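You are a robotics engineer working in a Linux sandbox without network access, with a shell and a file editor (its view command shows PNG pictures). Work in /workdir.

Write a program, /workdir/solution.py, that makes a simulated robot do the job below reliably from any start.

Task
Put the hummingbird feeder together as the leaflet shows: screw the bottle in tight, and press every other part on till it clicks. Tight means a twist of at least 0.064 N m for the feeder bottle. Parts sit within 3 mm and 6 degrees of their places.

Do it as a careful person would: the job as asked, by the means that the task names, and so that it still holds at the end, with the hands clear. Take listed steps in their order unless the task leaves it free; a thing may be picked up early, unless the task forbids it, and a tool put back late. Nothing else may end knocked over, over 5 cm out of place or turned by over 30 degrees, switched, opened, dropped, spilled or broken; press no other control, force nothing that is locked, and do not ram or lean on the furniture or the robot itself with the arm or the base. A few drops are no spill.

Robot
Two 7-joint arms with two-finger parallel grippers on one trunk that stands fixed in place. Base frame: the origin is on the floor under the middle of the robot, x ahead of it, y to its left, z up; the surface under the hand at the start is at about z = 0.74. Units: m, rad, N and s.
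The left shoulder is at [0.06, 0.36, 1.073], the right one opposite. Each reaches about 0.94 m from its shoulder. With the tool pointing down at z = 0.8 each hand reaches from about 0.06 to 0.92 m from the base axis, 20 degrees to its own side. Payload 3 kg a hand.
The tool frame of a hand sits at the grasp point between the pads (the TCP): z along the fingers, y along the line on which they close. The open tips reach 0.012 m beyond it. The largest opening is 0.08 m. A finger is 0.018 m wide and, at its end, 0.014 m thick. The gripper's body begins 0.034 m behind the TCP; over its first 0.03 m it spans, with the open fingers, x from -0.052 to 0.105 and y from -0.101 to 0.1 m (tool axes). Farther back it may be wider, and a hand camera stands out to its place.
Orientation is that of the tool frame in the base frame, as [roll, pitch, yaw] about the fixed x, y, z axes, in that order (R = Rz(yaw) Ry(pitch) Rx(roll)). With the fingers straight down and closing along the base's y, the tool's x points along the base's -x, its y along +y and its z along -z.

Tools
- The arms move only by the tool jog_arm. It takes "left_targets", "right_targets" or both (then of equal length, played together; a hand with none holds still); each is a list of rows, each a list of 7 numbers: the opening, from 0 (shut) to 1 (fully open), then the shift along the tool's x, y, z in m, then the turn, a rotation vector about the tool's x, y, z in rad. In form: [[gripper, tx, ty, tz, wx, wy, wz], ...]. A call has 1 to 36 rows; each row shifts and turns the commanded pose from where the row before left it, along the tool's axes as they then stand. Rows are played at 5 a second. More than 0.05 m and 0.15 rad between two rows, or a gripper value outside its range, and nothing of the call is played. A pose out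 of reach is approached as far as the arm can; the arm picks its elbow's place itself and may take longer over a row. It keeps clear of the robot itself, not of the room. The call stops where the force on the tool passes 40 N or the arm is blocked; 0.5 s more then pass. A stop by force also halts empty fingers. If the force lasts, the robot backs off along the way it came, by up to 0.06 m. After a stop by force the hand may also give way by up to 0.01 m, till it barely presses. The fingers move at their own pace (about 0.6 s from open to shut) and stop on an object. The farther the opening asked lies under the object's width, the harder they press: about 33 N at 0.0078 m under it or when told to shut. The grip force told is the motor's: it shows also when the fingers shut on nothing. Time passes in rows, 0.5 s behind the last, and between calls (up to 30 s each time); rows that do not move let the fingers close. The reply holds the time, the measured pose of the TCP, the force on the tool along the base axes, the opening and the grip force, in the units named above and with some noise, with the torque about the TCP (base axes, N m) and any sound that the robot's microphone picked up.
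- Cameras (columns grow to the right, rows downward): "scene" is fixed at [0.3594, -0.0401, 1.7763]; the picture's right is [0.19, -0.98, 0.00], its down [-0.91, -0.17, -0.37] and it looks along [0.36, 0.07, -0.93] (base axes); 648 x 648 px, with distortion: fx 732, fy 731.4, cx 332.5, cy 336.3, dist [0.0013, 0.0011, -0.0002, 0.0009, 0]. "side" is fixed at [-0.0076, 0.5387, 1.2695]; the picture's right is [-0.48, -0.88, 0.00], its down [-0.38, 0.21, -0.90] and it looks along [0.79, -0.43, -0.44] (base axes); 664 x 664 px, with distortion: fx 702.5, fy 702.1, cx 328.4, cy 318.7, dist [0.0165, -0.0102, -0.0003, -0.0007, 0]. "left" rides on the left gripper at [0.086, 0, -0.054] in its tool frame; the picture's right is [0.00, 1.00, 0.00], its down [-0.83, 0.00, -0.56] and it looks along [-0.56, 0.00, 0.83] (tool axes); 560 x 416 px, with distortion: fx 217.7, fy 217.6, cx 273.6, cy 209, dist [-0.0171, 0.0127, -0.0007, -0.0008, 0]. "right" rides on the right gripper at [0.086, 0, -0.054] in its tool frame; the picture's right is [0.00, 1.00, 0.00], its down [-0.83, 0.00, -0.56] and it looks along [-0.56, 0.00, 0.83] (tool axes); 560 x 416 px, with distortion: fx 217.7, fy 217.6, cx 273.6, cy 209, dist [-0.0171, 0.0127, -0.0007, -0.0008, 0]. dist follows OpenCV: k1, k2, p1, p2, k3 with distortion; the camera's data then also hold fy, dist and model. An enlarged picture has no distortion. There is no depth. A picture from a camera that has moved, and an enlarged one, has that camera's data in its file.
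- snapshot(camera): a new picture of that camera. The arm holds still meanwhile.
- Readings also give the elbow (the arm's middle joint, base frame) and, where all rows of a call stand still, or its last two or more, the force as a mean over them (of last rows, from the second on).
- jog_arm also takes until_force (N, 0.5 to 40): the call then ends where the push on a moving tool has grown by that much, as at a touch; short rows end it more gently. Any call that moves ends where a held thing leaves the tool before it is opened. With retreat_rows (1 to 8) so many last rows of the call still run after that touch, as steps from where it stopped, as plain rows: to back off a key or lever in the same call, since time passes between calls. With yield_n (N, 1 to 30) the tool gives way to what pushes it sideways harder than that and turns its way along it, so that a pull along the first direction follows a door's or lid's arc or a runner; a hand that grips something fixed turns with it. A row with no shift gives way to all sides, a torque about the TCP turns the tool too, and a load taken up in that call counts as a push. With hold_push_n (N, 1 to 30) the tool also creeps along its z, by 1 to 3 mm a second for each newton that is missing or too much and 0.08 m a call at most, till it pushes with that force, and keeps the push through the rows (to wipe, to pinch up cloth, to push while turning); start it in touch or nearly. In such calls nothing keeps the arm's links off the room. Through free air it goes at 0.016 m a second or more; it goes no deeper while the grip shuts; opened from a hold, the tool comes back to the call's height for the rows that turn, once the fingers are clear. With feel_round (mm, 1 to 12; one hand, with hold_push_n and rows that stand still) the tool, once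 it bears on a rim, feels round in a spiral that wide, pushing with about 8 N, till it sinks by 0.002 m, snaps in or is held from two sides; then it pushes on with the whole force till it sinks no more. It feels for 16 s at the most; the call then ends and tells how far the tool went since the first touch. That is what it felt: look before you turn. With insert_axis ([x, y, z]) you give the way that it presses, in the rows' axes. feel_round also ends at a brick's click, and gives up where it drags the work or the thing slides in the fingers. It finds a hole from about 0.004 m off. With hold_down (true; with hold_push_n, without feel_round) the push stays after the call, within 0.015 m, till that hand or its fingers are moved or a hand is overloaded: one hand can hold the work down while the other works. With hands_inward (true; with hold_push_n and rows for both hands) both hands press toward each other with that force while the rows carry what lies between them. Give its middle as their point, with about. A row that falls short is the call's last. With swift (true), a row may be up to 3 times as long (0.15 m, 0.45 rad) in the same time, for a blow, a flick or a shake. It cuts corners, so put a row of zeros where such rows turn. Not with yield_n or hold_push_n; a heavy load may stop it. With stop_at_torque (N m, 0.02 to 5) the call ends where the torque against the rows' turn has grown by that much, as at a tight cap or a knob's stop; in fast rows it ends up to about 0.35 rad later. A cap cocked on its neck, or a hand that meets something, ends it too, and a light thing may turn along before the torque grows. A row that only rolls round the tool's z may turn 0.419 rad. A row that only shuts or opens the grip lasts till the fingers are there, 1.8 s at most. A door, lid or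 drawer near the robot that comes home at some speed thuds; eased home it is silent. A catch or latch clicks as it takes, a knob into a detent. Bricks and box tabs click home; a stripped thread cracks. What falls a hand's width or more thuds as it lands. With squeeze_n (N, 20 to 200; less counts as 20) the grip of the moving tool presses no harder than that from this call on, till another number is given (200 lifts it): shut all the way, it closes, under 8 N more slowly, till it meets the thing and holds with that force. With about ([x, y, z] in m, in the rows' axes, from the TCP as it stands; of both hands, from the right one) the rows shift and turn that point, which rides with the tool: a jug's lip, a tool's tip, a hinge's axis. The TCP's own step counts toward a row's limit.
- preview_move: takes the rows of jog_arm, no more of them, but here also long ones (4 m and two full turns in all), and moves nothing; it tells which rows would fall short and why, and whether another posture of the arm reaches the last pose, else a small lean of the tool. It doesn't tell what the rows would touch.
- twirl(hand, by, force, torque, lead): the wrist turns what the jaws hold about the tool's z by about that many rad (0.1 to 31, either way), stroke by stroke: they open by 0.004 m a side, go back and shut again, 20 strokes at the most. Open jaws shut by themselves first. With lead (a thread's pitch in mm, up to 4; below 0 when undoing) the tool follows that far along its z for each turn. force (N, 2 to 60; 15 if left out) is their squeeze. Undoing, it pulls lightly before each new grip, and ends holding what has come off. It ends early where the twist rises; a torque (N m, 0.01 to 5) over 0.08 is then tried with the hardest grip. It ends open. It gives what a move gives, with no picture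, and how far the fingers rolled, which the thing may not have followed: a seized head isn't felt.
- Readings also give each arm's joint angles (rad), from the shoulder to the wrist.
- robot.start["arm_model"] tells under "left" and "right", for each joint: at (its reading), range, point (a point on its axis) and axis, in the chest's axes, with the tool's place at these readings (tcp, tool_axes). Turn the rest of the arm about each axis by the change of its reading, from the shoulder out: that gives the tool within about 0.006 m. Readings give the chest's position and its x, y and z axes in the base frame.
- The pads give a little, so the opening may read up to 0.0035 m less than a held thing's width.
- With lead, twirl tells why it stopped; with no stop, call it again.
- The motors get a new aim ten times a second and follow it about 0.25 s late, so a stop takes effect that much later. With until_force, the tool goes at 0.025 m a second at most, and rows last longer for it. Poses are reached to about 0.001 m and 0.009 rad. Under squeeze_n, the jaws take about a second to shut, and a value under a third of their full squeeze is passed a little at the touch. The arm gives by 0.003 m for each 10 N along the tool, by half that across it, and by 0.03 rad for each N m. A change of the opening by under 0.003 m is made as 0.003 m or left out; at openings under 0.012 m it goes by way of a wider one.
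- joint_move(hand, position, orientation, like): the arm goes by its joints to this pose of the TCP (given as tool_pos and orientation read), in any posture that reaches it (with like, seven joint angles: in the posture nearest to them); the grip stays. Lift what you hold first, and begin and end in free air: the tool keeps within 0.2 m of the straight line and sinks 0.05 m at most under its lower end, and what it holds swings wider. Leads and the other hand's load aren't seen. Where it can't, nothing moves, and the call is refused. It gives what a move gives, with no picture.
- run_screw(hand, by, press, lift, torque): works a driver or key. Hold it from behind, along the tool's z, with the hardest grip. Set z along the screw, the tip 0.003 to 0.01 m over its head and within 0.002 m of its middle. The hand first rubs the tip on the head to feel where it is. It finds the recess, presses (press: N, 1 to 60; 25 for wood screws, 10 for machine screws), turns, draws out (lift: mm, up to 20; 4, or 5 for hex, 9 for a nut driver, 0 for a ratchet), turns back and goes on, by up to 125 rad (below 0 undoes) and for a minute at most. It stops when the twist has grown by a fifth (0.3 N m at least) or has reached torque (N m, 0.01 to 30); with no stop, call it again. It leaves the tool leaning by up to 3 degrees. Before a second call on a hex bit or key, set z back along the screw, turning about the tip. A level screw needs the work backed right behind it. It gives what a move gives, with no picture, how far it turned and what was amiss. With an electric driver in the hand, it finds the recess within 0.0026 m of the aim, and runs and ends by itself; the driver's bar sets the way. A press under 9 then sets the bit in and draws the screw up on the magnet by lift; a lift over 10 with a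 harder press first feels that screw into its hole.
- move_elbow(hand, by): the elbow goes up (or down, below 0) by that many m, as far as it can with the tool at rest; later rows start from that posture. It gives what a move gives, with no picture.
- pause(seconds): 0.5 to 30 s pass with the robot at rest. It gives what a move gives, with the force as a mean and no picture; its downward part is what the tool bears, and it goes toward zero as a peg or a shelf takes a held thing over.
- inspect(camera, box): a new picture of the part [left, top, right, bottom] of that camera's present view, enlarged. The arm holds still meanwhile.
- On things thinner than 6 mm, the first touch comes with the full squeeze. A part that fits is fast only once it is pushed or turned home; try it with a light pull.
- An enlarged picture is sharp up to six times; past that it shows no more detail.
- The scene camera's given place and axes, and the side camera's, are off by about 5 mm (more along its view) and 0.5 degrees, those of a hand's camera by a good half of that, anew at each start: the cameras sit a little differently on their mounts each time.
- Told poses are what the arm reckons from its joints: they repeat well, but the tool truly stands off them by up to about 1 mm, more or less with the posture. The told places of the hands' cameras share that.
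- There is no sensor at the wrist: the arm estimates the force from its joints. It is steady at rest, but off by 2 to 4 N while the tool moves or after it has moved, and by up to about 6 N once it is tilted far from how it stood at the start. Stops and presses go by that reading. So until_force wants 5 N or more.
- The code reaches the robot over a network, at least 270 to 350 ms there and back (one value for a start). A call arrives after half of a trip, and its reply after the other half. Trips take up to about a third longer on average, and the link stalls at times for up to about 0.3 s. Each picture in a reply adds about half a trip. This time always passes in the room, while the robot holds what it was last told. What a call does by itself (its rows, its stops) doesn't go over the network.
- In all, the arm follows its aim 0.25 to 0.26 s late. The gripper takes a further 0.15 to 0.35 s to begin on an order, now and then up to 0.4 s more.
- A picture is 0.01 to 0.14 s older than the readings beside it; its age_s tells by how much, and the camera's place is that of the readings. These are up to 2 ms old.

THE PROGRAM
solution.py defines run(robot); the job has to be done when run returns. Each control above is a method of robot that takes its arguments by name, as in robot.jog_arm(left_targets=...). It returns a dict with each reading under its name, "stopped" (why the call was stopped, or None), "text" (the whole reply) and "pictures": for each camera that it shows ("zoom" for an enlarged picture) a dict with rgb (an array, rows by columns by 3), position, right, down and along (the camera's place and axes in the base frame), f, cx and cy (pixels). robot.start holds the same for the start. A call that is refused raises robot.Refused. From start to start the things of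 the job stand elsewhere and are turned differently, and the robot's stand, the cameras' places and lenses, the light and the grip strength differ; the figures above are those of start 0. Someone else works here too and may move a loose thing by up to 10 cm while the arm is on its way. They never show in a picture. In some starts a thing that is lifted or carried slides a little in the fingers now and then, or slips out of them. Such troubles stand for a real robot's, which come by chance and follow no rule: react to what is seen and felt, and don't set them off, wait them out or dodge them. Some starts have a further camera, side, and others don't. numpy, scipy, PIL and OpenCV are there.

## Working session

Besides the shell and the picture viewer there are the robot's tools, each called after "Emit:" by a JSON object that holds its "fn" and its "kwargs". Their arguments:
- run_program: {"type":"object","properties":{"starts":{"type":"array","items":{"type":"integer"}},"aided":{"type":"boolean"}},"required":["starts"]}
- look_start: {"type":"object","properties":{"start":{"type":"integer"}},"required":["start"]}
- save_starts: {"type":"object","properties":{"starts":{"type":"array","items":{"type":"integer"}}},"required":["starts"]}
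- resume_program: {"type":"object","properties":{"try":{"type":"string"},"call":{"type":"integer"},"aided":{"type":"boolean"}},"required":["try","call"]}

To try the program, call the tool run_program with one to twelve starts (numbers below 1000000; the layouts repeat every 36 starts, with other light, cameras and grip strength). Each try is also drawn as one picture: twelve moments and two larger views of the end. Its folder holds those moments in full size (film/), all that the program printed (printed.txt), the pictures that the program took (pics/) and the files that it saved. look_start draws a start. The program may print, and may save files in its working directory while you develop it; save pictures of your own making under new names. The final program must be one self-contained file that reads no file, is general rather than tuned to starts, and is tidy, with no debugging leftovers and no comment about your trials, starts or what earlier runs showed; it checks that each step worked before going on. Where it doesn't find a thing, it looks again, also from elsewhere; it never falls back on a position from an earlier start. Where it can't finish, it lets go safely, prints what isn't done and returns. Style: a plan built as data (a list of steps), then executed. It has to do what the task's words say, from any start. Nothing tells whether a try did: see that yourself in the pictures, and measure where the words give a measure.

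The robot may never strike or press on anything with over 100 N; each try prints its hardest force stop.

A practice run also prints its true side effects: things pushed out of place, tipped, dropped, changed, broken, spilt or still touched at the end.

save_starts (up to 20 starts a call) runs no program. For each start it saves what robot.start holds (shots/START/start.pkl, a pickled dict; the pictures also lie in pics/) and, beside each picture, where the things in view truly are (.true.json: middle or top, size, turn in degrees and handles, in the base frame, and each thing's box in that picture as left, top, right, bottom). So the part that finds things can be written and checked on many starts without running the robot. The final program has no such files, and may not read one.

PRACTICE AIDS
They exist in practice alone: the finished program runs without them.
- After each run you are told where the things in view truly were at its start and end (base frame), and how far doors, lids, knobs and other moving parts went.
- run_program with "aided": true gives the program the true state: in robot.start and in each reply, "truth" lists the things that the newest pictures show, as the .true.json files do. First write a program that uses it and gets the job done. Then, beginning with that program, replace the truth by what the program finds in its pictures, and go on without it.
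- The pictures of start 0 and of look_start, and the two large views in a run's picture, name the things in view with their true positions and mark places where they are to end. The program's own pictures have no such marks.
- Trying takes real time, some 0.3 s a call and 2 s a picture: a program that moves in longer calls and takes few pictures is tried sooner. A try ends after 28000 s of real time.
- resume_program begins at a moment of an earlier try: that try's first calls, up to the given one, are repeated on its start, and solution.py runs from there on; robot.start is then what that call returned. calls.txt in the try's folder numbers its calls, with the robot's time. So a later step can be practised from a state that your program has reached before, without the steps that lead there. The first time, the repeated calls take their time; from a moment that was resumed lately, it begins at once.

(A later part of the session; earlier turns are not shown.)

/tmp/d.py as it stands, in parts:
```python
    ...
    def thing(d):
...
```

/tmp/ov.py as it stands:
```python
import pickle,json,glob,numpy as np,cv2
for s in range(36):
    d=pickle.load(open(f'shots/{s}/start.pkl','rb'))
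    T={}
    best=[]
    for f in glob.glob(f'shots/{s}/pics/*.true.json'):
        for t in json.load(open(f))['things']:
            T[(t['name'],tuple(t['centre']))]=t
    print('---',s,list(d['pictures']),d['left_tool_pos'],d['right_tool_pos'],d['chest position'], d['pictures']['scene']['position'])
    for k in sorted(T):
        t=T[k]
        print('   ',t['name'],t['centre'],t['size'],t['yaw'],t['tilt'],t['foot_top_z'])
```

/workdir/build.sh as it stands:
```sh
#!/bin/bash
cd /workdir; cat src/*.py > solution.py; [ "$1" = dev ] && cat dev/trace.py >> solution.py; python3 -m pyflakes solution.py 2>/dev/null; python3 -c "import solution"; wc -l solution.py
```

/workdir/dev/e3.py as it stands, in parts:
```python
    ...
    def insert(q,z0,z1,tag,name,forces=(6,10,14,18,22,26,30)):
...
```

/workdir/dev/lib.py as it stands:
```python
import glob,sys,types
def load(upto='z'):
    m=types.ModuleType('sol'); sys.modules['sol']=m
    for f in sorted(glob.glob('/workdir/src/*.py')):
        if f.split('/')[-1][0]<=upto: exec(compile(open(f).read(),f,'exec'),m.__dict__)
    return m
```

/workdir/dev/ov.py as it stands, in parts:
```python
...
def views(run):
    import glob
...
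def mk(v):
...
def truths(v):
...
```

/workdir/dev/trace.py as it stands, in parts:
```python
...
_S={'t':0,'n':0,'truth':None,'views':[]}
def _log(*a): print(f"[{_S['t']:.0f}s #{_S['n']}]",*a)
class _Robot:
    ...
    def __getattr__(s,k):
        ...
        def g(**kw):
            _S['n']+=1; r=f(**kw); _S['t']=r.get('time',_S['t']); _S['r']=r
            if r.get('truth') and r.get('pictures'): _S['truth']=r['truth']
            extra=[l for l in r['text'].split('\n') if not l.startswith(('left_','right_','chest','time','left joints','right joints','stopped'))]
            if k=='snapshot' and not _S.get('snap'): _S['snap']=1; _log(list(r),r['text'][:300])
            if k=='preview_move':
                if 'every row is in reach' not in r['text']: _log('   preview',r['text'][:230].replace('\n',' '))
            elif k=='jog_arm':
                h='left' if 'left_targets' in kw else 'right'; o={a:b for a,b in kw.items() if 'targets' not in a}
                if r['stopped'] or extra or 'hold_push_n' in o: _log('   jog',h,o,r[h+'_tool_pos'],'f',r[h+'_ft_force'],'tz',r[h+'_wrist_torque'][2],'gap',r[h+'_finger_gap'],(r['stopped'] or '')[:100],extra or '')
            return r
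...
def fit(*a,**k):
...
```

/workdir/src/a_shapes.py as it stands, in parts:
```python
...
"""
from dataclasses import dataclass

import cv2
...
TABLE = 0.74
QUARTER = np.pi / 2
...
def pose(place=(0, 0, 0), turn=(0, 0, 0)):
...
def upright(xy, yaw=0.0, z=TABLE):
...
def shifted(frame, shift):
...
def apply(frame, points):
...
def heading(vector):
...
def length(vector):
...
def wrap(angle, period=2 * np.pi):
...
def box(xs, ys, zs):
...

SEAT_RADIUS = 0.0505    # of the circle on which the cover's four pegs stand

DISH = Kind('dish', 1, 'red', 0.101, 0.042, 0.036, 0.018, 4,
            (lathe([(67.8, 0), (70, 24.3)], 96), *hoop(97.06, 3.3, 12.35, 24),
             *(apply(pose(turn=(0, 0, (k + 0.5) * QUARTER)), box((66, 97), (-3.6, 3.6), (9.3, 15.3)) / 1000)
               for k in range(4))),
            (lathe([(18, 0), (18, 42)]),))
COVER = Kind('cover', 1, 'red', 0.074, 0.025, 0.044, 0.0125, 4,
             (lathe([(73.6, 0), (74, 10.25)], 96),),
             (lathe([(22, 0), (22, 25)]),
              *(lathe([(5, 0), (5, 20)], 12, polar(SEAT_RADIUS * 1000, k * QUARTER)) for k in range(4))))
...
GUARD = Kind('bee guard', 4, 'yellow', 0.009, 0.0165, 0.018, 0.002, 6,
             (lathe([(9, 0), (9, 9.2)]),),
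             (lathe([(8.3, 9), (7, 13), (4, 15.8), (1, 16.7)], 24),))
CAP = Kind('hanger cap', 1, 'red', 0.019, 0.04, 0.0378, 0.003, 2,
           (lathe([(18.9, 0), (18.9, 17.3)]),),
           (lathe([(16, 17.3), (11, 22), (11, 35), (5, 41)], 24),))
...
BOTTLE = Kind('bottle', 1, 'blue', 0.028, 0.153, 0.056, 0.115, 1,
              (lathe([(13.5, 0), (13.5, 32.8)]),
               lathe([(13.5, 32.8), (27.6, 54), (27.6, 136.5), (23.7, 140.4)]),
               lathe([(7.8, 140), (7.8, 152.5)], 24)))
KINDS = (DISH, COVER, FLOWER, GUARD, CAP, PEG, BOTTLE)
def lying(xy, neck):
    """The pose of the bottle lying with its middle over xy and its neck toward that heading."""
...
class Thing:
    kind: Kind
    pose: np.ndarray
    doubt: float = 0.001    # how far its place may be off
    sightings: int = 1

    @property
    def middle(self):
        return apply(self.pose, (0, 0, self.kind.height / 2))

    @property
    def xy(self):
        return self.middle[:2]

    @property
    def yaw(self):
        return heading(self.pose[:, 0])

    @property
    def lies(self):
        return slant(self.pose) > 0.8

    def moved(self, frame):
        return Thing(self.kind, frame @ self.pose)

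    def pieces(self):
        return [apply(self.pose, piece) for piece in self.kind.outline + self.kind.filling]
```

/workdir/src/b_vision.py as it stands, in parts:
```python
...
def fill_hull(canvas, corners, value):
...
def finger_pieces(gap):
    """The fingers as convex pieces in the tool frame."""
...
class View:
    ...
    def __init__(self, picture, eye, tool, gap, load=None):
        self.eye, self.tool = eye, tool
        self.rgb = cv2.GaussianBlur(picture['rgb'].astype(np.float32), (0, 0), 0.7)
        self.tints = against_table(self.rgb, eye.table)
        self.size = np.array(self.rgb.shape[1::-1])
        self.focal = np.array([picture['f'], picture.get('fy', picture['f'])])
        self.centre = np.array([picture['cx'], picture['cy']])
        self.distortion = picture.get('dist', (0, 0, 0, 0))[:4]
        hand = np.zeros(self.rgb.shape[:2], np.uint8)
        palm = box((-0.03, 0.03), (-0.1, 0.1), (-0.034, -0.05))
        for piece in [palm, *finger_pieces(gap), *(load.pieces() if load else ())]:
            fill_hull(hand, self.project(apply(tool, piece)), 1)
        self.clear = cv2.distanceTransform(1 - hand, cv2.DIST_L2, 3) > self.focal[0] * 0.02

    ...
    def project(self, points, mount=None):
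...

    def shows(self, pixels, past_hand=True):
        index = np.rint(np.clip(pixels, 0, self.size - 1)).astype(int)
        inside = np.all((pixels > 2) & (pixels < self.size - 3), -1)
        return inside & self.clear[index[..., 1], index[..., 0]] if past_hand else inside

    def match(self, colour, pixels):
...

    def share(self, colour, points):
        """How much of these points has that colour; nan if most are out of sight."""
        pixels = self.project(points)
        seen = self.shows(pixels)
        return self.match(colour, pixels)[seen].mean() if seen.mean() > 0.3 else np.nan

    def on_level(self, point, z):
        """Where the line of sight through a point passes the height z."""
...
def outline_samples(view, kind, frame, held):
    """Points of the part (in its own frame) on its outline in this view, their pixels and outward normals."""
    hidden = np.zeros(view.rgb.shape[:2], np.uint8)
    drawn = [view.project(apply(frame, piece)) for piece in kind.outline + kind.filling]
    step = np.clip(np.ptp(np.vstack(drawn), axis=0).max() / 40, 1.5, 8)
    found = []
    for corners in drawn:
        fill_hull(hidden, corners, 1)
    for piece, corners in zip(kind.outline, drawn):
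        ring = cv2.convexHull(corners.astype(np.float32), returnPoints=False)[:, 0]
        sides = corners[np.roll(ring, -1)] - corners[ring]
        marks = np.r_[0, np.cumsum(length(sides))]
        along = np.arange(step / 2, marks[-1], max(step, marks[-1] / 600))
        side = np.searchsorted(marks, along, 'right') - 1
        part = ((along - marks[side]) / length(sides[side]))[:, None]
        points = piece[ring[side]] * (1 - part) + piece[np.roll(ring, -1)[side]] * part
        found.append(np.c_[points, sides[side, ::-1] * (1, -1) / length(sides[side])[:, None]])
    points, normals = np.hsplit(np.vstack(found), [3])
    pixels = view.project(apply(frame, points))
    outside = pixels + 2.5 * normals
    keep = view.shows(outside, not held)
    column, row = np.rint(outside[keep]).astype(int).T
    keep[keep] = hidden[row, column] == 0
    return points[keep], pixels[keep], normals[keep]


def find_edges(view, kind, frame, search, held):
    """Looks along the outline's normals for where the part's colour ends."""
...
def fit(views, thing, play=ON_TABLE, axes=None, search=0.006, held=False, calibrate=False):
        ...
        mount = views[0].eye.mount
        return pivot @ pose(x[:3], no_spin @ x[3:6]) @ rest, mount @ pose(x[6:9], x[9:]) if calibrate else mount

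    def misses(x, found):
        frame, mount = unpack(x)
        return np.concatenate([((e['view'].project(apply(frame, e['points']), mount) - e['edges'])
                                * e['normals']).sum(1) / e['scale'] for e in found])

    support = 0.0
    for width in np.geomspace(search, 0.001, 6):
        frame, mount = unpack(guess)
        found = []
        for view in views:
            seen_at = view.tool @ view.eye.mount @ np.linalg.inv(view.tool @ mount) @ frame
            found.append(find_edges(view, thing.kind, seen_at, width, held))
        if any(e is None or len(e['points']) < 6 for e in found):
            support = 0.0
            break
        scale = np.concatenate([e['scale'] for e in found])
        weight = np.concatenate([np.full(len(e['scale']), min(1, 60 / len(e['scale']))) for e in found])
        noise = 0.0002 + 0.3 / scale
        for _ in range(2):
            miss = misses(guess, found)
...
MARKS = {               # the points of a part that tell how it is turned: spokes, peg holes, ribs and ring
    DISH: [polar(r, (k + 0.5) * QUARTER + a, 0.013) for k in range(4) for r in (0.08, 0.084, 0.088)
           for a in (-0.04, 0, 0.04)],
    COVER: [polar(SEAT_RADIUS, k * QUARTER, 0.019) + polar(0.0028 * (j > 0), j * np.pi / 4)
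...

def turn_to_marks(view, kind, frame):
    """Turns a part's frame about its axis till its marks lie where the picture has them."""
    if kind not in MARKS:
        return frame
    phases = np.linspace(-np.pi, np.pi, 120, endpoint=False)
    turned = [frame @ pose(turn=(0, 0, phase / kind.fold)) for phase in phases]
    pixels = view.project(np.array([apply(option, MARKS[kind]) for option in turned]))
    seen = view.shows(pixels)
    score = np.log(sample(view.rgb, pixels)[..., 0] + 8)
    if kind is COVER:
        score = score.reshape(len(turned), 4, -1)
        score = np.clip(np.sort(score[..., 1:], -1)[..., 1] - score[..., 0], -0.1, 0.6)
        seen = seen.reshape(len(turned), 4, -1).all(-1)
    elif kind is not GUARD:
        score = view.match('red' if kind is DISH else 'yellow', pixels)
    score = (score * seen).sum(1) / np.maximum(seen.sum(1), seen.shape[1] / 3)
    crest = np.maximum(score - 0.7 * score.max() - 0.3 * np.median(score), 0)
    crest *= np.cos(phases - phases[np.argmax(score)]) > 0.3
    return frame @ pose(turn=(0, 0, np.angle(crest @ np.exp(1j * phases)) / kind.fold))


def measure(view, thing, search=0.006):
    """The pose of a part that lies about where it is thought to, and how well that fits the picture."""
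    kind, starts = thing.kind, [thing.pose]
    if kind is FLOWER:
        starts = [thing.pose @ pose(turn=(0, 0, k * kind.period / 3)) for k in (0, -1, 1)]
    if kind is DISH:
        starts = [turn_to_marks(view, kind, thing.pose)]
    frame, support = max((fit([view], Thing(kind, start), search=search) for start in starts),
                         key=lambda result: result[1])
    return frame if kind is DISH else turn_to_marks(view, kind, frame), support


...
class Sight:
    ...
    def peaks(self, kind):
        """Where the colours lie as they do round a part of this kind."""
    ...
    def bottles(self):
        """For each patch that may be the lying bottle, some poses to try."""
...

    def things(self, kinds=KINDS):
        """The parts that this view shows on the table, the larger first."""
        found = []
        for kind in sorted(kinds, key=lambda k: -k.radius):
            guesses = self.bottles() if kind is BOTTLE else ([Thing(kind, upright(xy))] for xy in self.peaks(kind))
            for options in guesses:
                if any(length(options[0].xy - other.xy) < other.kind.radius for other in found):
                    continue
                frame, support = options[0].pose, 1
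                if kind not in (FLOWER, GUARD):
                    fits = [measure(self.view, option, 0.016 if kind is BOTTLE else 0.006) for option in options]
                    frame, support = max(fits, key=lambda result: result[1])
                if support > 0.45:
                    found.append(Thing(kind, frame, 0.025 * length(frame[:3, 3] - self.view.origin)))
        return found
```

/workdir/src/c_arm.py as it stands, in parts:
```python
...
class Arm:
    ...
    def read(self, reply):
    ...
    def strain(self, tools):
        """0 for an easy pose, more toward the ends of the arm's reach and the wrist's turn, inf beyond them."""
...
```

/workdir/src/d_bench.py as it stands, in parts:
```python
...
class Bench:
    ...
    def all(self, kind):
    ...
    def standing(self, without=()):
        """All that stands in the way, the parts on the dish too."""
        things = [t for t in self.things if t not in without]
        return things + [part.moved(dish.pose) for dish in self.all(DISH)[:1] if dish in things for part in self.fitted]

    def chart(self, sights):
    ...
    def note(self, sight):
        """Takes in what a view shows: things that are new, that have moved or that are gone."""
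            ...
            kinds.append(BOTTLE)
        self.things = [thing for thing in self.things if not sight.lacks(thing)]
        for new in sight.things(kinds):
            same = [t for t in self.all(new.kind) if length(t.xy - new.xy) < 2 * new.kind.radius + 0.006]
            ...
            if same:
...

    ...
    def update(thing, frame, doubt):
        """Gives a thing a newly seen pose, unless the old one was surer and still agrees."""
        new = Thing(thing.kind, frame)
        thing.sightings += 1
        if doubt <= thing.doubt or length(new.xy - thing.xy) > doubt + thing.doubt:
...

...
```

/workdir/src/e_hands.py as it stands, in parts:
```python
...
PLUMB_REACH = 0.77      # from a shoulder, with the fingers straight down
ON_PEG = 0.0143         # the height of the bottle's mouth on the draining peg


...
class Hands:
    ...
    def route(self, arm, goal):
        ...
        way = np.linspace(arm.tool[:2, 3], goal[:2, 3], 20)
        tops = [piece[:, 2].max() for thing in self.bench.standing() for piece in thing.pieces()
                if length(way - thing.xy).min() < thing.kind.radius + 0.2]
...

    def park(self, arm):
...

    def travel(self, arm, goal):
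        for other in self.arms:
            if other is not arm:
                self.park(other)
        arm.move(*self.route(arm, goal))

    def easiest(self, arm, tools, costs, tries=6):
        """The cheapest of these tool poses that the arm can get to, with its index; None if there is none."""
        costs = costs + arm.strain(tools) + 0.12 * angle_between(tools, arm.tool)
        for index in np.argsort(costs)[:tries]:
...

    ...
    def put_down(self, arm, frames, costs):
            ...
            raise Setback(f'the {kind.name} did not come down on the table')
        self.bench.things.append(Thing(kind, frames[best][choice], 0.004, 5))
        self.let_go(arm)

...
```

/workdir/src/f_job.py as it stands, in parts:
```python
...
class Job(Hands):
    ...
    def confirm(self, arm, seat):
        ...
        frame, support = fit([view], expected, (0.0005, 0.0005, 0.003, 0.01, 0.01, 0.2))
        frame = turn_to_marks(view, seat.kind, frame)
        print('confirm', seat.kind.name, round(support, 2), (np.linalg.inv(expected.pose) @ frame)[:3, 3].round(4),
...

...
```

```bash
cd /workdir && python3 - <<'E'
def sub(p,*pairs):
    s=open(p).read()
    for a,b in pairs:
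        assert s.count(a)==1,(p,a,s.count(a))
        s=s.replace(a,b)
    open(p,'w').write(s)
sub('src/a_shapes.py',
("from dataclasses import dataclass\n","from dataclasses import dataclass, field, replace\n"),
("    sightings: int = 1\n","    sightings: int = 1\n    fitted: list = field(default_factory=list)      # the parts on it, posed in its frame\n"),
("""    def moved(self, frame):
        return Thing(self.kind, frame @ self.pose)

    def pieces(self):
        return [apply(self.pose, piece) for piece in self.kind.outline + self.kind.filling]
""","""    def at(self, frame):
        return replace(self, pose=frame)

    def moved(self, frame):
        return self.at(frame @ self.pose)

    def settled(self):
        \"\"\"The nearest pose in which it can rest: on the table or, for the upright bottle, on the peg.\"\"\"
        if self.lies:
            return lying(self.xy, heading(-self.pose[:, 2]))
        return upright(self.xy, self.yaw, TABLE + ON_PEG * (self.kind is BOTTLE))

    def shape(self):
        \"\"\"Its kind, together with the parts on it.\"\"\"
        outline, filling = list(self.kind.outline), list(self.kind.filling)
        for part in self.fitted:
            (outline if part.kind is COVER else filling).extend(apply(part.pose, p) for p in part.kind.outline)
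            filling.extend(apply(part.pose, p) for p in part.kind.filling)
        return replace(self.kind, outline=outline, filling=filling)

    def pieces(self):
        shape = self.shape()
        return [apply(self.pose, piece) for piece in shape.outline + shape.filling]
"""),
("SEAT_RADIUS = 0.0505    # of the circle on which the cover's four pegs stand\n","SEAT_RADIUS = 0.0505    # of the circle on which the cover's four pegs stand\nON_PEG = 0.0143         # the height of the bottle's mouth when it stands on the draining peg\n"),
)
sub('src/e_hands.py',
("ON_PEG = 0.0143         # the height of the bottle's mouth on the draining peg\n",""),
("""    def travel(self, arm, goal):
        for other in self.arms:
            if other is not arm:
                self.park(other)
        arm.move""","""    def give_way(self, arm):
        self.park(self.arms[self.arms[0] is arm])

    def travel(self, arm, goal):
        self.give_way(arm)
        arm.move"""),
("""        costs = costs + arm.strain(tools) + 0.12""","""        self.give_way(arm)
        costs = costs + arm.strain(tools) + 0.12"""),
("self.bench.things.append(Thing(kind, frames[best][choice], 0.004, 5))","self.bench.things.append(replace(arm.load, pose=frames[best][choice], doubt=0.004))"),
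("for thing in self.bench.standing() for piece","for thing in self.bench.things for piece"),
)
sub('src/b_vision.py',
("""    def share(self, colour, points):
        \"\"\"How much of these points has that colour; nan if most are out of sight.\"\"\"
        pixels = self.project(points)
        seen = self.shows(pixels)
        return self.match(colour, pixels)[seen].mean() if seen.mean() > 0.3 else np.nan

""","""    def covers(self, pieces):
        \"\"\"The mask of the pixels that these convex pieces cover.\"\"\"
        mask = np.zeros(self.rgb.shape[:2], np.uint8)
        for piece in pieces:
            fill_hull(mask, self.project(piece), 1)
        return mask

"""),
("""        hand = np.zeros(self.rgb.shape[:2], np.uint8)
        palm = box((-0.03, 0.03), (-0.1, 0.1), (-0.034, -0.05))
        for piece in [palm, *finger_pieces(gap), *(load.pieces() if load else ())]:
            fill_hull(hand, self.project(apply(tool, piece)), 1)
""","""        palm = box((-0.03, 0.03), (-0.1, 0.1), (-0.034, -0.05))
        hand = self.covers(apply(tool, p) for p in (palm, *finger_pieces(gap), *(load.pieces() if load else ())))
"""),
("""    def shows(self, pixels, past_hand=True):
        index = np.rint(np.clip(pixels, 0, self.size - 1)).astype(int)
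        inside = np.all((pixels > 2) & (pixels < self.size - 3), -1)
        return inside & self.clear[index[..., 1], index[..., 0]] if past_hand else inside
""","""    def within(self, mask, pixels):
        index = np.rint(np.clip(pixels, 0, self.size - 1)).astype(int)
        return np.all((pixels > 2) & (pixels < self.size - 3), -1) & mask[index[..., 1], index[..., 0]]

    def shows(self, pixels):
        return self.within(self.clear, pixels)
"""),
("""    hidden = np.zeros(view.rgb.shape[:2], np.uint8)
    drawn = [view.project(apply(frame, piece)) for piece in kind.outline + kind.filling]
    step = np.clip(np.ptp(np.vstack(drawn), axis=0).max() / 40, 1.5, 8)
    found = []
    for corners in drawn:
        fill_hull(hidden, corners, 1)
""","""    beside = view.covers(apply(frame, piece) for piece in kind.outline + kind.filling) == 0
    drawn = [view.project(apply(frame, piece)) for piece in kind.outline]
    step = np.clip(np.ptp(np.vstack(drawn), axis=0).max() / 40, 1.5, 8)
    found = []
"""),
("""    outside = pixels + 2.5 * normals
    keep = view.shows(outside, not held)
    column, row = np.rint(outside[keep]).astype(int).T
    keep[keep] = hidden[row, column] == 0
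""","""    keep = view.within(beside & (view.clear | held), pixels + 2.5 * normals)
"""),
("    support = 0.0\n    for width","    support, shape = 0.0, thing.shape()\n    for width"),
("find_edges(view, thing.kind, seen_at","find_edges(view, shape, seen_at"),
("for r in (0.08, 0.084, 0.088)\n           for a in (-0.04, 0, 0.04)],","for r in np.linspace(0.074, 0.092, 7)\n           for a in (-0.03, 0, 0.03)],"),
("""def turn_to_marks(view, kind, frame):
    \"\"\"Turns a part's frame about its axis till its marks lie where the picture has them.\"\"\"
    if kind""","""def turn_to_marks(view, thing):
    \"\"\"A part's pose, turned about its axis till its marks lie where the picture has them.\"\"\"
    kind, frame = thing.kind, thing.pose
    if kind"""),
("""    elif kind is not GUARD:
        score = view.match('red' if kind is DISH else 'yellow', pixels)
    score = (score * seen).sum(1) / np.maximum(seen.sum(1), seen.shape[1] / 3)
""","""    if kind is CAP:
        score = view.match('yellow', pixels)
    if kind is DISH:
        score = view.match('red', pixels)
        all_but_spokes = [piece for piece in thing.pieces() if len(piece) > 8]
        seen &= view.within(cv2.dilate(view.covers(all_but_spokes), np.ones((3, 3))) == 0, pixels)
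    score = (score * seen).sum(1) / np.maximum(seen.sum(1), seen.shape[1] / (12 if kind is DISH else 3))
"""),
("""    if kind is DISH:
        starts = [turn_to_marks(view, kind, thing.pose)]
    frame, support = max((fit([view], Thing(kind, start), search=search) for start in starts),
                         key=lambda result: result[1])
    return frame if kind is DISH else turn_to_marks(view, kind, frame), support
""","""    fits = [fit([view], thing.at(start), search=search) for start in starts]
    if kind is DISH:
        fits.append(fit([view], thing.at(turn_to_marks(view, thing.at(fits[0][0]))), search=search / 2))
    frame, support = max(fits, key=lambda result: result[1])
    return frame if kind is DISH else turn_to_marks(view, thing.at(frame)), support
"""),
("""    def things(self, kinds=KINDS):
        \"\"\"The parts that this view shows on the table, the larger first.\"\"\"""","""    def things(self, kinds, fitted):
        \"\"\"The parts that this view shows on the table, the larger first; the dish bears the fitted ones.\"\"\""""),
("""            guesses = self.bottles() if kind is BOTTLE else ([Thing(kind, upright(xy))] for xy in self.peaks(kind))
""","""            blank = Thing(kind, pose(), fitted=fitted if kind is DISH else [])
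            guesses = self.bottles() if kind is BOTTLE else ([blank.at(upright(xy))] for xy in self.peaks(kind))
"""),
("""                    found.append(Thing(kind, frame, 0.025 * length(frame[:3, 3] - self.view.origin)))""",
"""                    doubt = 0.025 * length(frame[:3, 3] - self.view.origin)
                    found.append(replace(blank, pose=blank.at(frame).settled(), doubt=doubt))"""),
)
sub('src/d_bench.py',
("""        \"\"\"All that stands in the way, the parts on the dish too.\"\"\"
        things = [t for t in self.things if t not in without]
        return things + [part.moved(dish.pose) for dish in self.all(DISH)[:1] if dish in things for part in self.fitted]
""","""        return [thing for thing in self.things if thing not in without]
"""),
("sight.things(kinds)","sight.things(kinds, self.fitted)"),
("        new = Thing(thing.kind, frame)\n","        new = thing.at(frame)\n        frame = new.settled()\n"),
)
sub('src/f_job.py',
("frame = turn_to_marks(view, seat.kind, frame)","frame = turn_to_marks(view, expected.at(frame))"),
)
sub('dev/trace.py',
("""            if k=='snapshot' and not _S.get('snap'): _S['snap']=1; _log(list(r),r['text'][:300])\n""",""),
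("r['text'][:230].replace","r['text'][:130].replace"),
("(r['stopped'] or '')[:100],extra or '')","(r['stopped'] or '').split('): ')[-1][:45],[e[-110:] for e in extra] or '')"),
)
E
cat > tools/sub.py <<'E'
def sub(p,*pairs):
    s=open('/workdir/'+p).read()
    for a,b in pairs:
        assert s.count(a)==1,(p,a,s.count(a))
        s=s.replace(a,b)
    open('/workdir/'+p,'w').write(s)
E
./build.sh dev
cat > dev/t_dish.py <<'E'
import sys,time; sys.path.insert(0,'/workdir/dev')
from ov import *
np.set_printoptions(precision=1,suppress=True,linewidth=200)
V=views(sys.argv[1])
for n,v in V.items():
    w=mk(v); T=truths(v); D=[t for t in T if t.kind is DISH]
    if not D or length(D[0].middle-w.origin)>0.25: continue
    d=D[0]; d.fitted=[t.moved(np.linalg.inv(d.pose)) for t in T if t is not d and length(t.xy-d.xy)<0.06 and t.pose[2,3]<0.79]
    out=[]
    t0=time.time()
    for a in (0,0.13,0.26,0.6):
        f,s=measure(w,d.at(shifted(d.pose,(0.002,-0.002,0))@pose(turn=(0,0,a))))
        out.append(f"{s:.2f} {(f-d.pose)[:3,3]*1e3} {np.degrees(wrap(d.at(f).yaw-d.yaw,QUARTER)):.1f}")
    print(n,len(d.fitted),' | '.join(out),round((time.time()-t0)/4,2))
E
python3 dev/t_dish.py 014
```

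```text
1465 solution.py
17 0 0.99 [ 3.6  1.1 -1.9] -0.1 | 0.99 [ 3.6  1.1 -1.8] -0.1 | 0.99 [ 3.6  1.1 -1.9] -0.1 | 0.99 [ 3.6  1.1 -1.8] -0.1 0.12
20 0 0.99 [ 0.1  4.8 -1.3] 0.1 | 0.99 [ 0.1  4.8 -1.3] 0.1 | 0.99 [ 0.1  4.8 -1.3] 0.1 | 0.99 [ 0.1  4.8 -1.3] 0.1 0.11
23 0 0.89 [-4.8  2.2 -1.8] -0.1 | 0.90 [-4.8  2.2 -1.8] -0.1 | 0.90 [-4.8  2.2 -1.8] -0.1 | 0.90 [-4.8  2.2 -1.8] -0.1 0.11
26 0 0.83 [-3.2 -3.2 -1.8] 0.2 | 0.83 [-3.2 -3.2 -1.8] 0.2 | 0.83 [-3.2 -3.2 -1.8] 0.2 | 0.83 [-3.2 -3.2 -1.8] 0.2 0.11
29 0 0.99 [-0.1  4.5 -1.1] 0.1 | 0.98 [-0.   4.6 -1.6] 0.1 | 0.98 [-0.   4.6 -1.7] 0.1 | 0.98 [-0.   4.6 -1.7] 0.1 0.11
74 0 0.99 [0.5 0.9 2.9] 0.6 | 0.98 [0.5 0.9 2.8] 0.6 | 0.99 [0.5 0.9 2.9] 0.6 | 0.99 [0.5 0.9 2.9] 0.6 0.12
95 0 0.98 [ 0.2 -0.   1.7] 0.8 | 0.98 [0.1 0.  1.2] 0.7 | 0.98 [ 0.2 -0.1  1.7] 0.8 | 0.98 [ 0.2 -0.   1.7] 0.8 0.11
104 1 0.98 [-0.1  0.7  2.8] 0.6 | 0.97 [-0.2  0.7  2.7] 0.6 | 0.98 [-0.2  0.7  2.8] 0.6 | 0.98 [-0.1  0.7  2.8] 0.6 0.13
115 1 0.97 [0.2 0.6 2.9] 0.9 | 0.97 [0.2 0.6 2.9] 0.9 | 0.97 [0.2 0.6 2.9] 0.9 | 0.97 [0.2 0.6 2.9] 0.9 0.12
132 1 0.98 [ 0.3 -0.   2.8] 0.7 | 0.98 [ 0.2 -0.   2.8] 0.6 | 0.98 [ 0.3 -0.   2.8] 0.6 | 0.98 [0.3 0.  2.8] 0.7 0.12
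138 2 0.95 [0.6 0.  3.1] 0.4 | 0.94 [ 0.5 -0.   3.1] 0.3 | 0.95 [0.5 0.  3.1] 0.4 | 0.95 [ 0.5 -0.   3.1] 0.3 0.13
149 2 0.92 [0.7 0.2 2.3] 0.9 | 0.92 [0.7 0.1 2.2] 0.9 | 0.92 [0.7 0.2 2.2] 0.9 | 0.92 [0.7 0.1 2.2] 0.9 0.14
157 3 0.97 [ 0.7 -0.2  2.3] 1.3 | 0.96 [ 0.6 -0.2  2.1] 1.3 | 0.96 [ 0.7 -0.2  2.3] 1.3 | 0.97 [ 0.7 -0.2  2.3] 1.3 0.14
168 3 0.94 [0.4 0.7 2.4] 1.0 | 0.94 [0.4 0.7 2.3] 1.1 | 0.94 [0.4 0.7 2.4] 1.0 | 0.94 [0.4 0.7 2.3] 1.0 0.14
176 4 0.96 [0.4 0.7 2.5] 0.6 | 0.96 [0.5 0.7 2.3] 0.5 | 0.97 [0.4 0.7 2.5] 0.6 | 0.96 [0.5 0.7 2.4] 0.5 0.14
187 4 0.89 [-0.3  0.   2.9] 1.0 | 0.90 [-0.3  0.   2.8] 0.9 | 0.90 [-0.3  0.   2.8] 0.2 | 0.90 [-0.3  0.1  2.8] 1.1 0.14
195 5 0.97 [-0.3 -0.4  2.9] 0.0 | 0.97 [-0.3 -0.4  2.9] -0.0 | 0.98 [-0.3 -0.3  2.9] 0.0 | 0.97 [-0.3 -0.3  2.9] 0.0 0.14
```

Emit:
{"fn": "run_program", "kwargs": {"starts": [1], "aided": true}}

```text
start 1: the program ran to its end; ended at 943 s after 463 calls; force stops 0; side effects: none; picture: runs/015_start1/film.png
truly, at the start (base frame, m): nectar dish middle [0.738, 0.075, 0.761], turned -89.0 degrees; feeder cover middle [0.746, 0.402, 0.752], turned 110.0 degrees; feeder flower middle [0.583, -0.05, 0.749], turned 123.0 degrees; bee guard middle [0.526, 0.114, 0.748], turned 0.0 degrees; feeder flower middle [0.563, 0.074, 0.749], turned 89.0 degrees; bee guard middle [0.631, -0.227, 0.748], turned 99.0 degrees; feeder flower middle [0.585, 0.279, 0.749], turned -15.0 degrees; bee guard middle [0.729, -0.078, 0.748], turned -42.0 degrees; feeder flower middle [0.564, 0.475, 0.749], turned 120.0 degrees; bee guard middle [0.572, -0.182, 0.748], turned 35.0 degrees; feeder bottle middle [0.702, -0.345, 0.768], turned 116.0 degrees; hanger cap middle [0.626, -0.283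, 0.76], turned -146.0 degrees; draining peg middle [0.772, -0.179, 0.761], turned -90.0 degrees
truly, at the end (base frame, m): nectar dish middle [0.636, 0.011, 0.761], turned -88.0 degrees; feeder cover middle [0.636, 0.011, 0.77], turned 92.0 degrees; feeder flower middle [0.634, 0.061, 0.776], turned 75.0 degrees; bee guard middle [0.686, 0.013, 0.787], turned -59.0 degrees; feeder flower middle [0.686, 0.013, 0.776], turned 148.0 degrees; bee guard middle [0.586, 0.009, 0.787], turned 64.0 degrees; feeder flower middle [0.586, 0.009, 0.776], turned 72.0 degrees; bee guard middle [0.638, -0.039, 0.787], turned -59.0 degrees; feeder flower middle [0.638, -0.039, 0.776], turned 5.0 degrees; bee guard middle [0.634, 0.061, 0.787], turned 123.0 degrees; feeder bottle middle [0.768, -0.255, 0.816], turned 152.0 degrees; hanger cap middle [0.626, -0.283, 0.76], turned -146.0 degrees; garden door middle [-0.01, -0.634, 0.916], turned to 0.0 degrees (shut 0.0, open 85.0)
truly, parts that move: garden door turns from 0 (shut) to 85 (open) degrees: 0 at the start, 0 to 0 on the way, 0 at the end
anged by as much as w ['heard: snap']
[470s #247]   touched at [0.3 0.1 0.4]
[473s #250]   saw dish [0.636  0.0108] yaw 2.4 0.91 err=[-0.  -0.2] z=[0.74, 0.782] tilt=0
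confirm bee guard 0.62 [-0.      0.0008 -0.0002] -3.3
done: press bee guard 4 on
done: lay the hanger cap ready
[478s #253]   saw draining peg [ 0.7717 -0.1779] yaw -0.0 1.0 err=[-0.3  1.1] z=[0.74, 0.782] tilt=0
[478s #253]  pick right bottle [ 0.7017 -0.3414]
[485s #256]   saw bottle [ 0.7013 -0.3444] yaw 115.1 0.89 err=[-0.7  0.6] z=[0.74, 0.796] tilt=90
[496s #261]   holds 0.055 at [109.3286   0.1392  44.6018] lean 20 spin -1.88
[501s #264]    heldfit 0.48
[501s #264]    heldfit 0.51
[501s #264]   in hand: shift [-0.7  0.2  0. ] turn [-0.1  0.8  0.3] err=[ 1.7 -1.6] z=[0.805, 0.958] tilt=0
[505s #266]   touch from [ 0.2 -0.  31.8]
[510s #267]    jog right {'until_force': 6} [0.7668, -0.1756, 0.8711] f [0.6, 2.6, 5.1] tz -0.21 gap 0.055 the force on the tool changed by as much as w 
[510s #267]   touched at [ 0.5  0.4 -0.5]
done: stand the bottle on the draining peg
[513s #269]  pick right bottle [ 0.7717 -0.1779]
[518s #272]   saw bottle [ 0.7711 -0.1765] yaw 165.0 0.43 err=[-0.9  0.5] z=[0.754, 0.907] tilt=0
[529s #277]   holds 0.0554 at [ -0.1767  -0.0453 127.3007] lean 0 spin -1.03
[537s #280]    heldfit 0.23
[537s #280]    heldfit 0.28
setback (set the bottle into the dish): the bottle has shifted in the fingers
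setback (freeing the hands): no place to put the bottle
setback (freeing the hands): no place to put the bottle
setback (freeing the hands): no place to put the bottle
[545s #283]  search ['bottle']
setback (set the bottle into the dish): no bottle is in sight
setback (freeing the hands): no place to put the bottle
setback (freeing the hands): no place to put the bottle
setback (freeing the hands): no place to put the bottle
[710s #357]  search ['bottle']
setback (set the bottle into the dish): no bottle is in sight
setback (freeing the hands): no place to put the bottle
setback (freeing the hands): no place to put the bottle
setback (freeing the hands): no place to put the bottle
[872s #431]  search ['bottle']
[939s #462]    jog right {} [0.758, -0.2245, 0.9998] f [-0.5, 0.5, -0.7] tz 0.03 gap 0.001 the held thing left the tool; the commanded p ['heard: thud']
setback (set the bottle into the dish): the bottle slipped out of the fingers
done: take the hands away
not done: set the bottle into the dish; screw the bottle tight; press the hanger cap on
[943s #463] end; real 811
```

```bash
cd /workdir && grep -v "saw dish" runs/015_start1/printed.txt | cut -c1-200 | sed -n '16,150p'; python3 dev/ov.py 015 256 264 272 280
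```

```text
[62s #29]  site [0.63 0.01] dish [0.7376 0.0753]
[62s #29]  pick left flower [ 0.585  -0.0475]
[102s #48]   saw flower [ 0.5844 -0.0504] yaw -20.1 0.98 err=[ 1.4 -0.4] z=[0.74, 0.758] tilt=0
[114s #53]   holds 0.0307 at [ 0.2141  0.0517 14.5013] lean 0 spin 0.79
[118s #55]   touch from [-0.5 -0.4 26.1]
[122s #56]    jog left {'until_force': 6} [0.6802, 0.2496, 0.7546] f [1.7, 0.7, 0.5] tz 0.27 gap 0.0307 the force on the tool changed by as much as w 
[122s #56]   touched at [ 0.  -0.3  0.1]
[125s #58]  put flower [0.68 0.25]
[125s #58]  pick left flower [0.5625 0.075 ]
[129s #61]   saw flower [0.5633 0.0734] yaw -53.7 0.98 err=[ 0.3 -0.6] z=[0.74, 0.758] tilt=0
[139s #66]   holds 0.0307 at [ 0.1108 -0.0147 14.2003] lean 0 spin 0.05
[143s #68]   touch from [-0.4 -0.  24.6]
[147s #69]    jog left {'until_force': 6} [0.5801, 0.1899, 0.7541] f [-1.3, -0.5, -0.8] tz 0.13 gap 0.0307 the force on the tool changed by as much as w 
[147s #69]   touched at [ 0.1 -0.  -0.1]
[150s #71]  put flower [0.58 0.19]
[150s #71]  pick left dish [0.7376 0.0753]
[164s #79]   holds 0.0358 at [ 0.2138  0.0086 29.7997] lean 0 spin 0.39
[167s #81]   touch from [-0.4  0.1 24.6]
[171s #82]    jog left {'until_force': 6} [0.6304, 0.0098, 0.7699] f [0.6, -0.7, 0.1] tz 0.03 gap 0.0358 the force on the tool changed by as much as w 
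[171s #82]   touched at [ 0.2 -0.1  0.1]
[174s #84]  put dish [0.63 0.01]
done: set the dish where both hands can work
[174s #84]  pick left cover [0.7468 0.4021]
[179s #87]   saw cover [0.7467 0.4022] yaw 21.0 1.0 err=[0.7 0.2] z=[0.74, 0.765] tilt=0
[189s #92]   holds 0.0429 at [-0.157  -0.0199 25.0994] lean 0 spin 0.05
[193s #95]    heldfit 0.81
[193s #95]   in hand: shift [ 0.  -0.2 -0.3] turn [-0.1 -0.1 -0. ] err=[ 0.3 -0.2] z=[0.812, 0.838] tilt=0
[198s #97]   touch from [ 0.3  0.1 27.9]
[202s #98]    jog left {'until_force': 6} [0.6311, 0.01, 0.7835] f [0.4, 1.3, 1.1] tz 0.04 gap 0.0429 the force on the tool changed by as much as w 
[202s #98]   touched at [0.8 0.1 1.7]
[204s #99]    jog left {'hold_push_n': 10} [0.6312, 0.0094, 0.7833] f [-0.5, 1.6, 10.6] tz 0.06 gap 0.0429  
[206s #100]    jog left {'hold_push_n': 18} [0.6314, 0.0093, 0.7832] f [-4.2, 3.9, 18.8] tz 0.06 gap 0.0429  
[208s #101]    jog left {'hold_push_n': 25} [0.6322, 0.0089, 0.7822] f [-6.9, 5.6, 25.0] tz 0.26 gap 0.0429  ['heard: snap']
confirm cover 0.85 [ 0.0001 -0.0002  0.0017] 0.4
done: press the cover on
[212s #104]  pick left flower [0.58 0.19]
[216s #107]   saw flower [0.5796 0.1901] yaw 42.0 1.0 err=[0.6 0.1] z=[0.74, 0.758] tilt=0
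[225s #112]   holds 0.0307 at [ 0.929  -0.0147 14.2031] lean 0 spin 0.26
[229s #115]    heldfit 0.87
[229s #115]   in hand: shift [ 0.3 -0.6 -0.9] turn [ 0.1 -1.2  1.7] err=[ 0.3 -0.2] z=[0.808, 0.827] tilt=0
[233s #117]   touch from [ 0.4 -0.3 13.2]
[235s #118]    jog left {'until_force': 6} [0.6862, 0.0106, 0.7875] f [0.7, -0.2, 1.7] tz -0.1 gap 0.0307 the force on the tool changed by as much as w 
[235s #118]   touched at [-0.1 -0.3  7.2]
[237s #119]    jog left {'hold_push_n': 10} [0.6864, 0.0105, 0.7873] f [-1.9, 0.6, 10.3] tz -0.18 gap 0.0307  
[240s #120]    jog left {'hold_push_n': 12, 'feel_round': 4} [0.6856, 0.0109, 0.7814] f [-0.6, -0.1, 2.4] tz 0.03 gap 0.0307 it sank and bears again, or is held from two  ['the left tool went since th
confirm flower 0.99 [-0.0005 -0.0003  0.0014] 1.7
done: press flower 1 on
[244s #123]  pick left flower [0.68 0.25]
[248s #126]   saw flower [0.6803 0.2504] yaw -29.3 0.97 err=[1.3 0.4] z=[0.74, 0.758] tilt=0
[258s #131]   holds 0.0307 at [ 0.4342  0.0517 14.7976] lean 0 spin 0.76
[261s #134]    heldfit 0.79
[261s #134]   in hand: shift [ 0.2 -0.4 -1.1] turn [-0.  -1.7  0.6] err=[ 0.5 -0.1] z=[0.806, 0.825] tilt=0
[266s #136]   touch from [-0.2 -0.8 13.1]
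[268s #137]    jog left {'until_force': 6} [0.6339, 0.0589, 0.782] f [-0.1, 0.1, 1.4] tz 0.09 gap 0.0307 the force on the tool changed by as much as w ['heard: snap']
[268s #137]   touched at [ 0.2 -0.4  1.3]
confirm flower 0.98 [-0.0001  0.0002  0.0024] -0.2
done: press flower 2 on
[272s #140]  pick left flower [0.585 0.28 ]
[276s #143]   saw flower [0.585  0.2787] yaw -15.3 0.85 err=[-0.  -0.3] z=[0.74, 0.758] tilt=0
[287s #148]   holds 0.0307 at [-0.1969 -0.0702 13.8989] lean 0 spin -0.27
[292s #151]    heldfit 0.76
[292s #151]   in hand: shift [-0.1 -0.1 -0.1] turn [-0.1 -1.8 -2.5] err=[1.2 0.4] z=[0.806, 0.825] tilt=0
[297s #153]   touch from [ 0.1  0.4 13.6]
[299s #154]    jog left {'until_force': 6} [0.5836, 0.008, 0.7816] f [0.9, 0.4, 0.6] tz -0.02 gap 0.0307 the force on the tool changed by as much as w ['heard: snap']
[299s #154]   touched at [-0.4 -0.6  0.8]
confirm flower 1.0 [-0.0002 -0.0001  0.0023] -2.3
done: press flower 3 on
[303s #157]  pick left flower [0.56   0.4775]
[309s #160]   saw flower [0.5656 0.4761] yaw -24.0 0.99 err=[1.6 1.1] z=[0.74, 0.758] tilt=0
[319s #165]   holds 0.0307 at [ 0.0611 -0.0517 13.5005] lean 0 spin 1.09
[325s #168]    heldfit 0.86
[325s #168]   in hand: shift [ 1.1 -0.7 -0.7] turn [ 0.  -0.9  3.3] err=[-0.7 -0. ] z=[0.808, 0.827] tilt=0
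[330s #170]   touch from [ 0.3 -0.9 13.1]
[332s #171]    jog left {'until_force': 6} [0.6355, -0.042, 0.7821] f [-0.8, 0.4, 2.3] tz -0.01 gap 0.0307 the force on the tool changed by as much as w 
[332s #171]   touched at [0.6 0.3 2.3]
[334s #172]    jog left {'hold_push_n': 10} [0.6359, -0.0427, 0.7816] f [-3.2, 1.4, 10.3] tz 0.13 gap 0.0307  
[336s #173]    jog left {'hold_push_n': 18} [0.6361, -0.0426, 0.7807] f [-5.3, 3.5, 17.9] tz 0.01 gap 0.0307  ['heard: snap']
confirm flower 0.99 [-0.0004  0.0006  0.0015] 3.6
done: press flower 4 on
[340s #176]  pick left bee guard [0.5275 0.115 ]
[345s #179]   saw bee guard [0.5266 0.1138] yaw -0.2 1.0 err=[ 0.6 -0.2] z=[0.74, 0.756] tilt=0
[355s #184]   holds 0.0163 at [ 0.0541  0.0131 15.1006] lean 0 spin -0.04
[358s #187]    heldfit 1.0
[358s #187]   in hand: shift [ 0.3 -0.4  1.4] turn [-0.1  0.1 -0. ] err=[-0.4 -0. ] z=[0.815, 0.831] tilt=0
[363s #189]   touch from [-0.4 -0.2 10.8]
[365s #190]    jog left {'until_force': 6} [0.6842, 0.0113, 0.7968] f [-0.5, -0.4, 2.4] tz -0.01 gap 0.0163 the force on the tool changed by as much as w 
[365s #190]   touched at [0.1 0.3 1.8]
[367s #191]    jog left {'hold_push_n': 10} [0.6844, 0.0112, 0.7966] f [-2.8, 0.1, 10.5] tz -0.01 gap 0.0163  
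[370s #192]    jog left {'hold_push_n': 18} [0.6845, 0.0112, 0.7954] f [-6.2, 2.0, 18.2] tz 0.25 gap 0.0163  ['heard: snap']
confirm bee guard 1.0 [-0.0012 -0.001   0.0007] -0.3
done: press bee guard 1 on
[374s #195]  pick right bee guard [ 0.5725 -0.1775]
[385s #199]   saw bee guard [ 0.5713 -0.1816] yaw -25.6 1.0 err=[-0.7  0.4] z=[0.74, 0.756] tilt=0
[394s #204]   holds 0.0166 at [-0.6523  0.0131 14.598 ] lean 0 spin -1.12
[399s #207]    heldfit 0.92
[399s #207]   in hand: shift [ 0.   0.3 -0.3] turn [-0.1 -0.  -0. ] err=[-0.3  0.3] z=[0.817, 0.834] tilt=0
[403s #209]   touch from [ 0.4  0.4 11.3]
[405s #210]    jog right {'until_force': 6} [0.6318, 0.0592, 0.7948] f [-0.8, 0.8, 0.4] tz 0.02 gap 0.0166 the force on the tool changed by as much as w 
[405s #210]   touched at [-0.1 -0.2  2. ]
[407s #211]    jog right {'hold_push_n': 10} [0.6326, 0.0598, 0.7934] f [-2.6, -1.0, 10.5] tz 0.01 gap 0.0166  ['heard: snap']
confirm bee guard 0.88 [ 0.0005  0.0005 -0.0011] -0.1
done: press bee guard 2 on
[411s #214]  pick right bee guard [ 0.625 -0.225]
[417s #217]   saw bee guard [ 0.6305 -0.227 ] yaw -23.5 0.91 err=[-0.5 -0. ] z=[0.74, 0.756] tilt=0
[426s #222]   holds 0.0166 at [-0.4706 -0.0049 14.0012] lean 0 spin 0.56
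[429s #225]    heldfit 0.91
[429s #225]   in hand: shift [-0.   0.4 -0.2] turn [-0.1 -0.   0. ] err=[-1.3 -0.4] z=[0.816, 0.832] tilt=0
[434s #227]   touch from [ 0.2 -0.8 11.7]
[436s #228]    jog right {'until_force': 6} [0.5844, 0.008, 0.7942] f [0.7, -0.5, 1.4] tz 0.09 gap 0.0166 the force on the tool changed by as much as w 
[436s #228]   touched at [0.3 0.2 1.9]
[438s #229]    jog right {'hold_push_n': 10} [0.5847, 0.0085, 0.7939] f [-0.6, -2.4, 10.7] tz 0.08 gap 0.0166  
[440s #230]    jog right {'hold_push_n': 18} [0.5852, 0.009, 0.7928] f [-2.9, -2.4, 17.1] tz 0.07 gap 0.0166  ['heard: snap']
confirm bee guard 1.0 [0.0008 0.0002 0.0004] 1.2
done: press bee guard 3 on
[445s #233]  pick right bee guard [ 0.725 -0.07 ]
[451s #236]   saw bee guard [ 0.7294 -0.0777] yaw 18.4 0.68 err=[0.4 0.3] z=[0.74, 0.756] tilt=0
[460s #241]   holds 0.0166 at [ 0.0649  0.0296 13.9024] lean 0 spin 1.17
[463s #244]    heldfit 0.79
[463s #244]   in hand: shift [-0.2  0.3 -0.3] turn [-0.   0.2 -0. ] err=[ 0.  -0.3] z=[0.816, 0.832] tilt=0
[467s #246]   touch from [-0.7 -0.1 10.7]
[470s #247]    jog right {'until_force': 6} [0.6381, -0.0394, 0.7925] f [1.5, 0.2, 0.1] tz 0.13 gap 0.0166 the force on the tool changed by as much as w ['heard: snap']
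[470s #247]   touched at [0.3 0.1 0.4]
confirm bee guard 0.62 [-0.      0.0008 -0.0002] -3.3
done: press bee guard 4 on
done: lay the hanger cap ready
[478s #253]   saw draining peg [ 0.7717 -0.1779] yaw -0.0 1.0 err=[-0.3  1.1] z=[0.74, 0.782] tilt=0
[478s #253]  pick right bottle [ 0.7017 -0.3414]
[485s #256]   saw bottle [ 0.7013 -0.3444] yaw 115.1 0.89 err=[-0.7  0.6] z=[0.74, 0.796] tilt=90
[496s #261]   holds 0.055 at [109.3286   0.1392  44.6018] lean 20 spin -1.88
[501s #264]    heldfit 0.48
[501s #264]    heldfit 0.51
[501s #264]   in hand: shift [-0.7  0.2  0. ] turn [-0.1  0.8  0.3] err=[ 1.7 -1.6] z=[0.805, 0.958] tilt=0
[505s #266]   touch from [ 0.2 -0.  31.8]
[510s #267]    jog right {'until_force': 6} [0.7668, -0.1756, 0.8711] f [0.6, 2.6, 5.1] tz -0.21 gap 0.055 the force on the tool changed by as much as w 
[510s #267]   touched at [ 0.5  0.4 -0.5]
```

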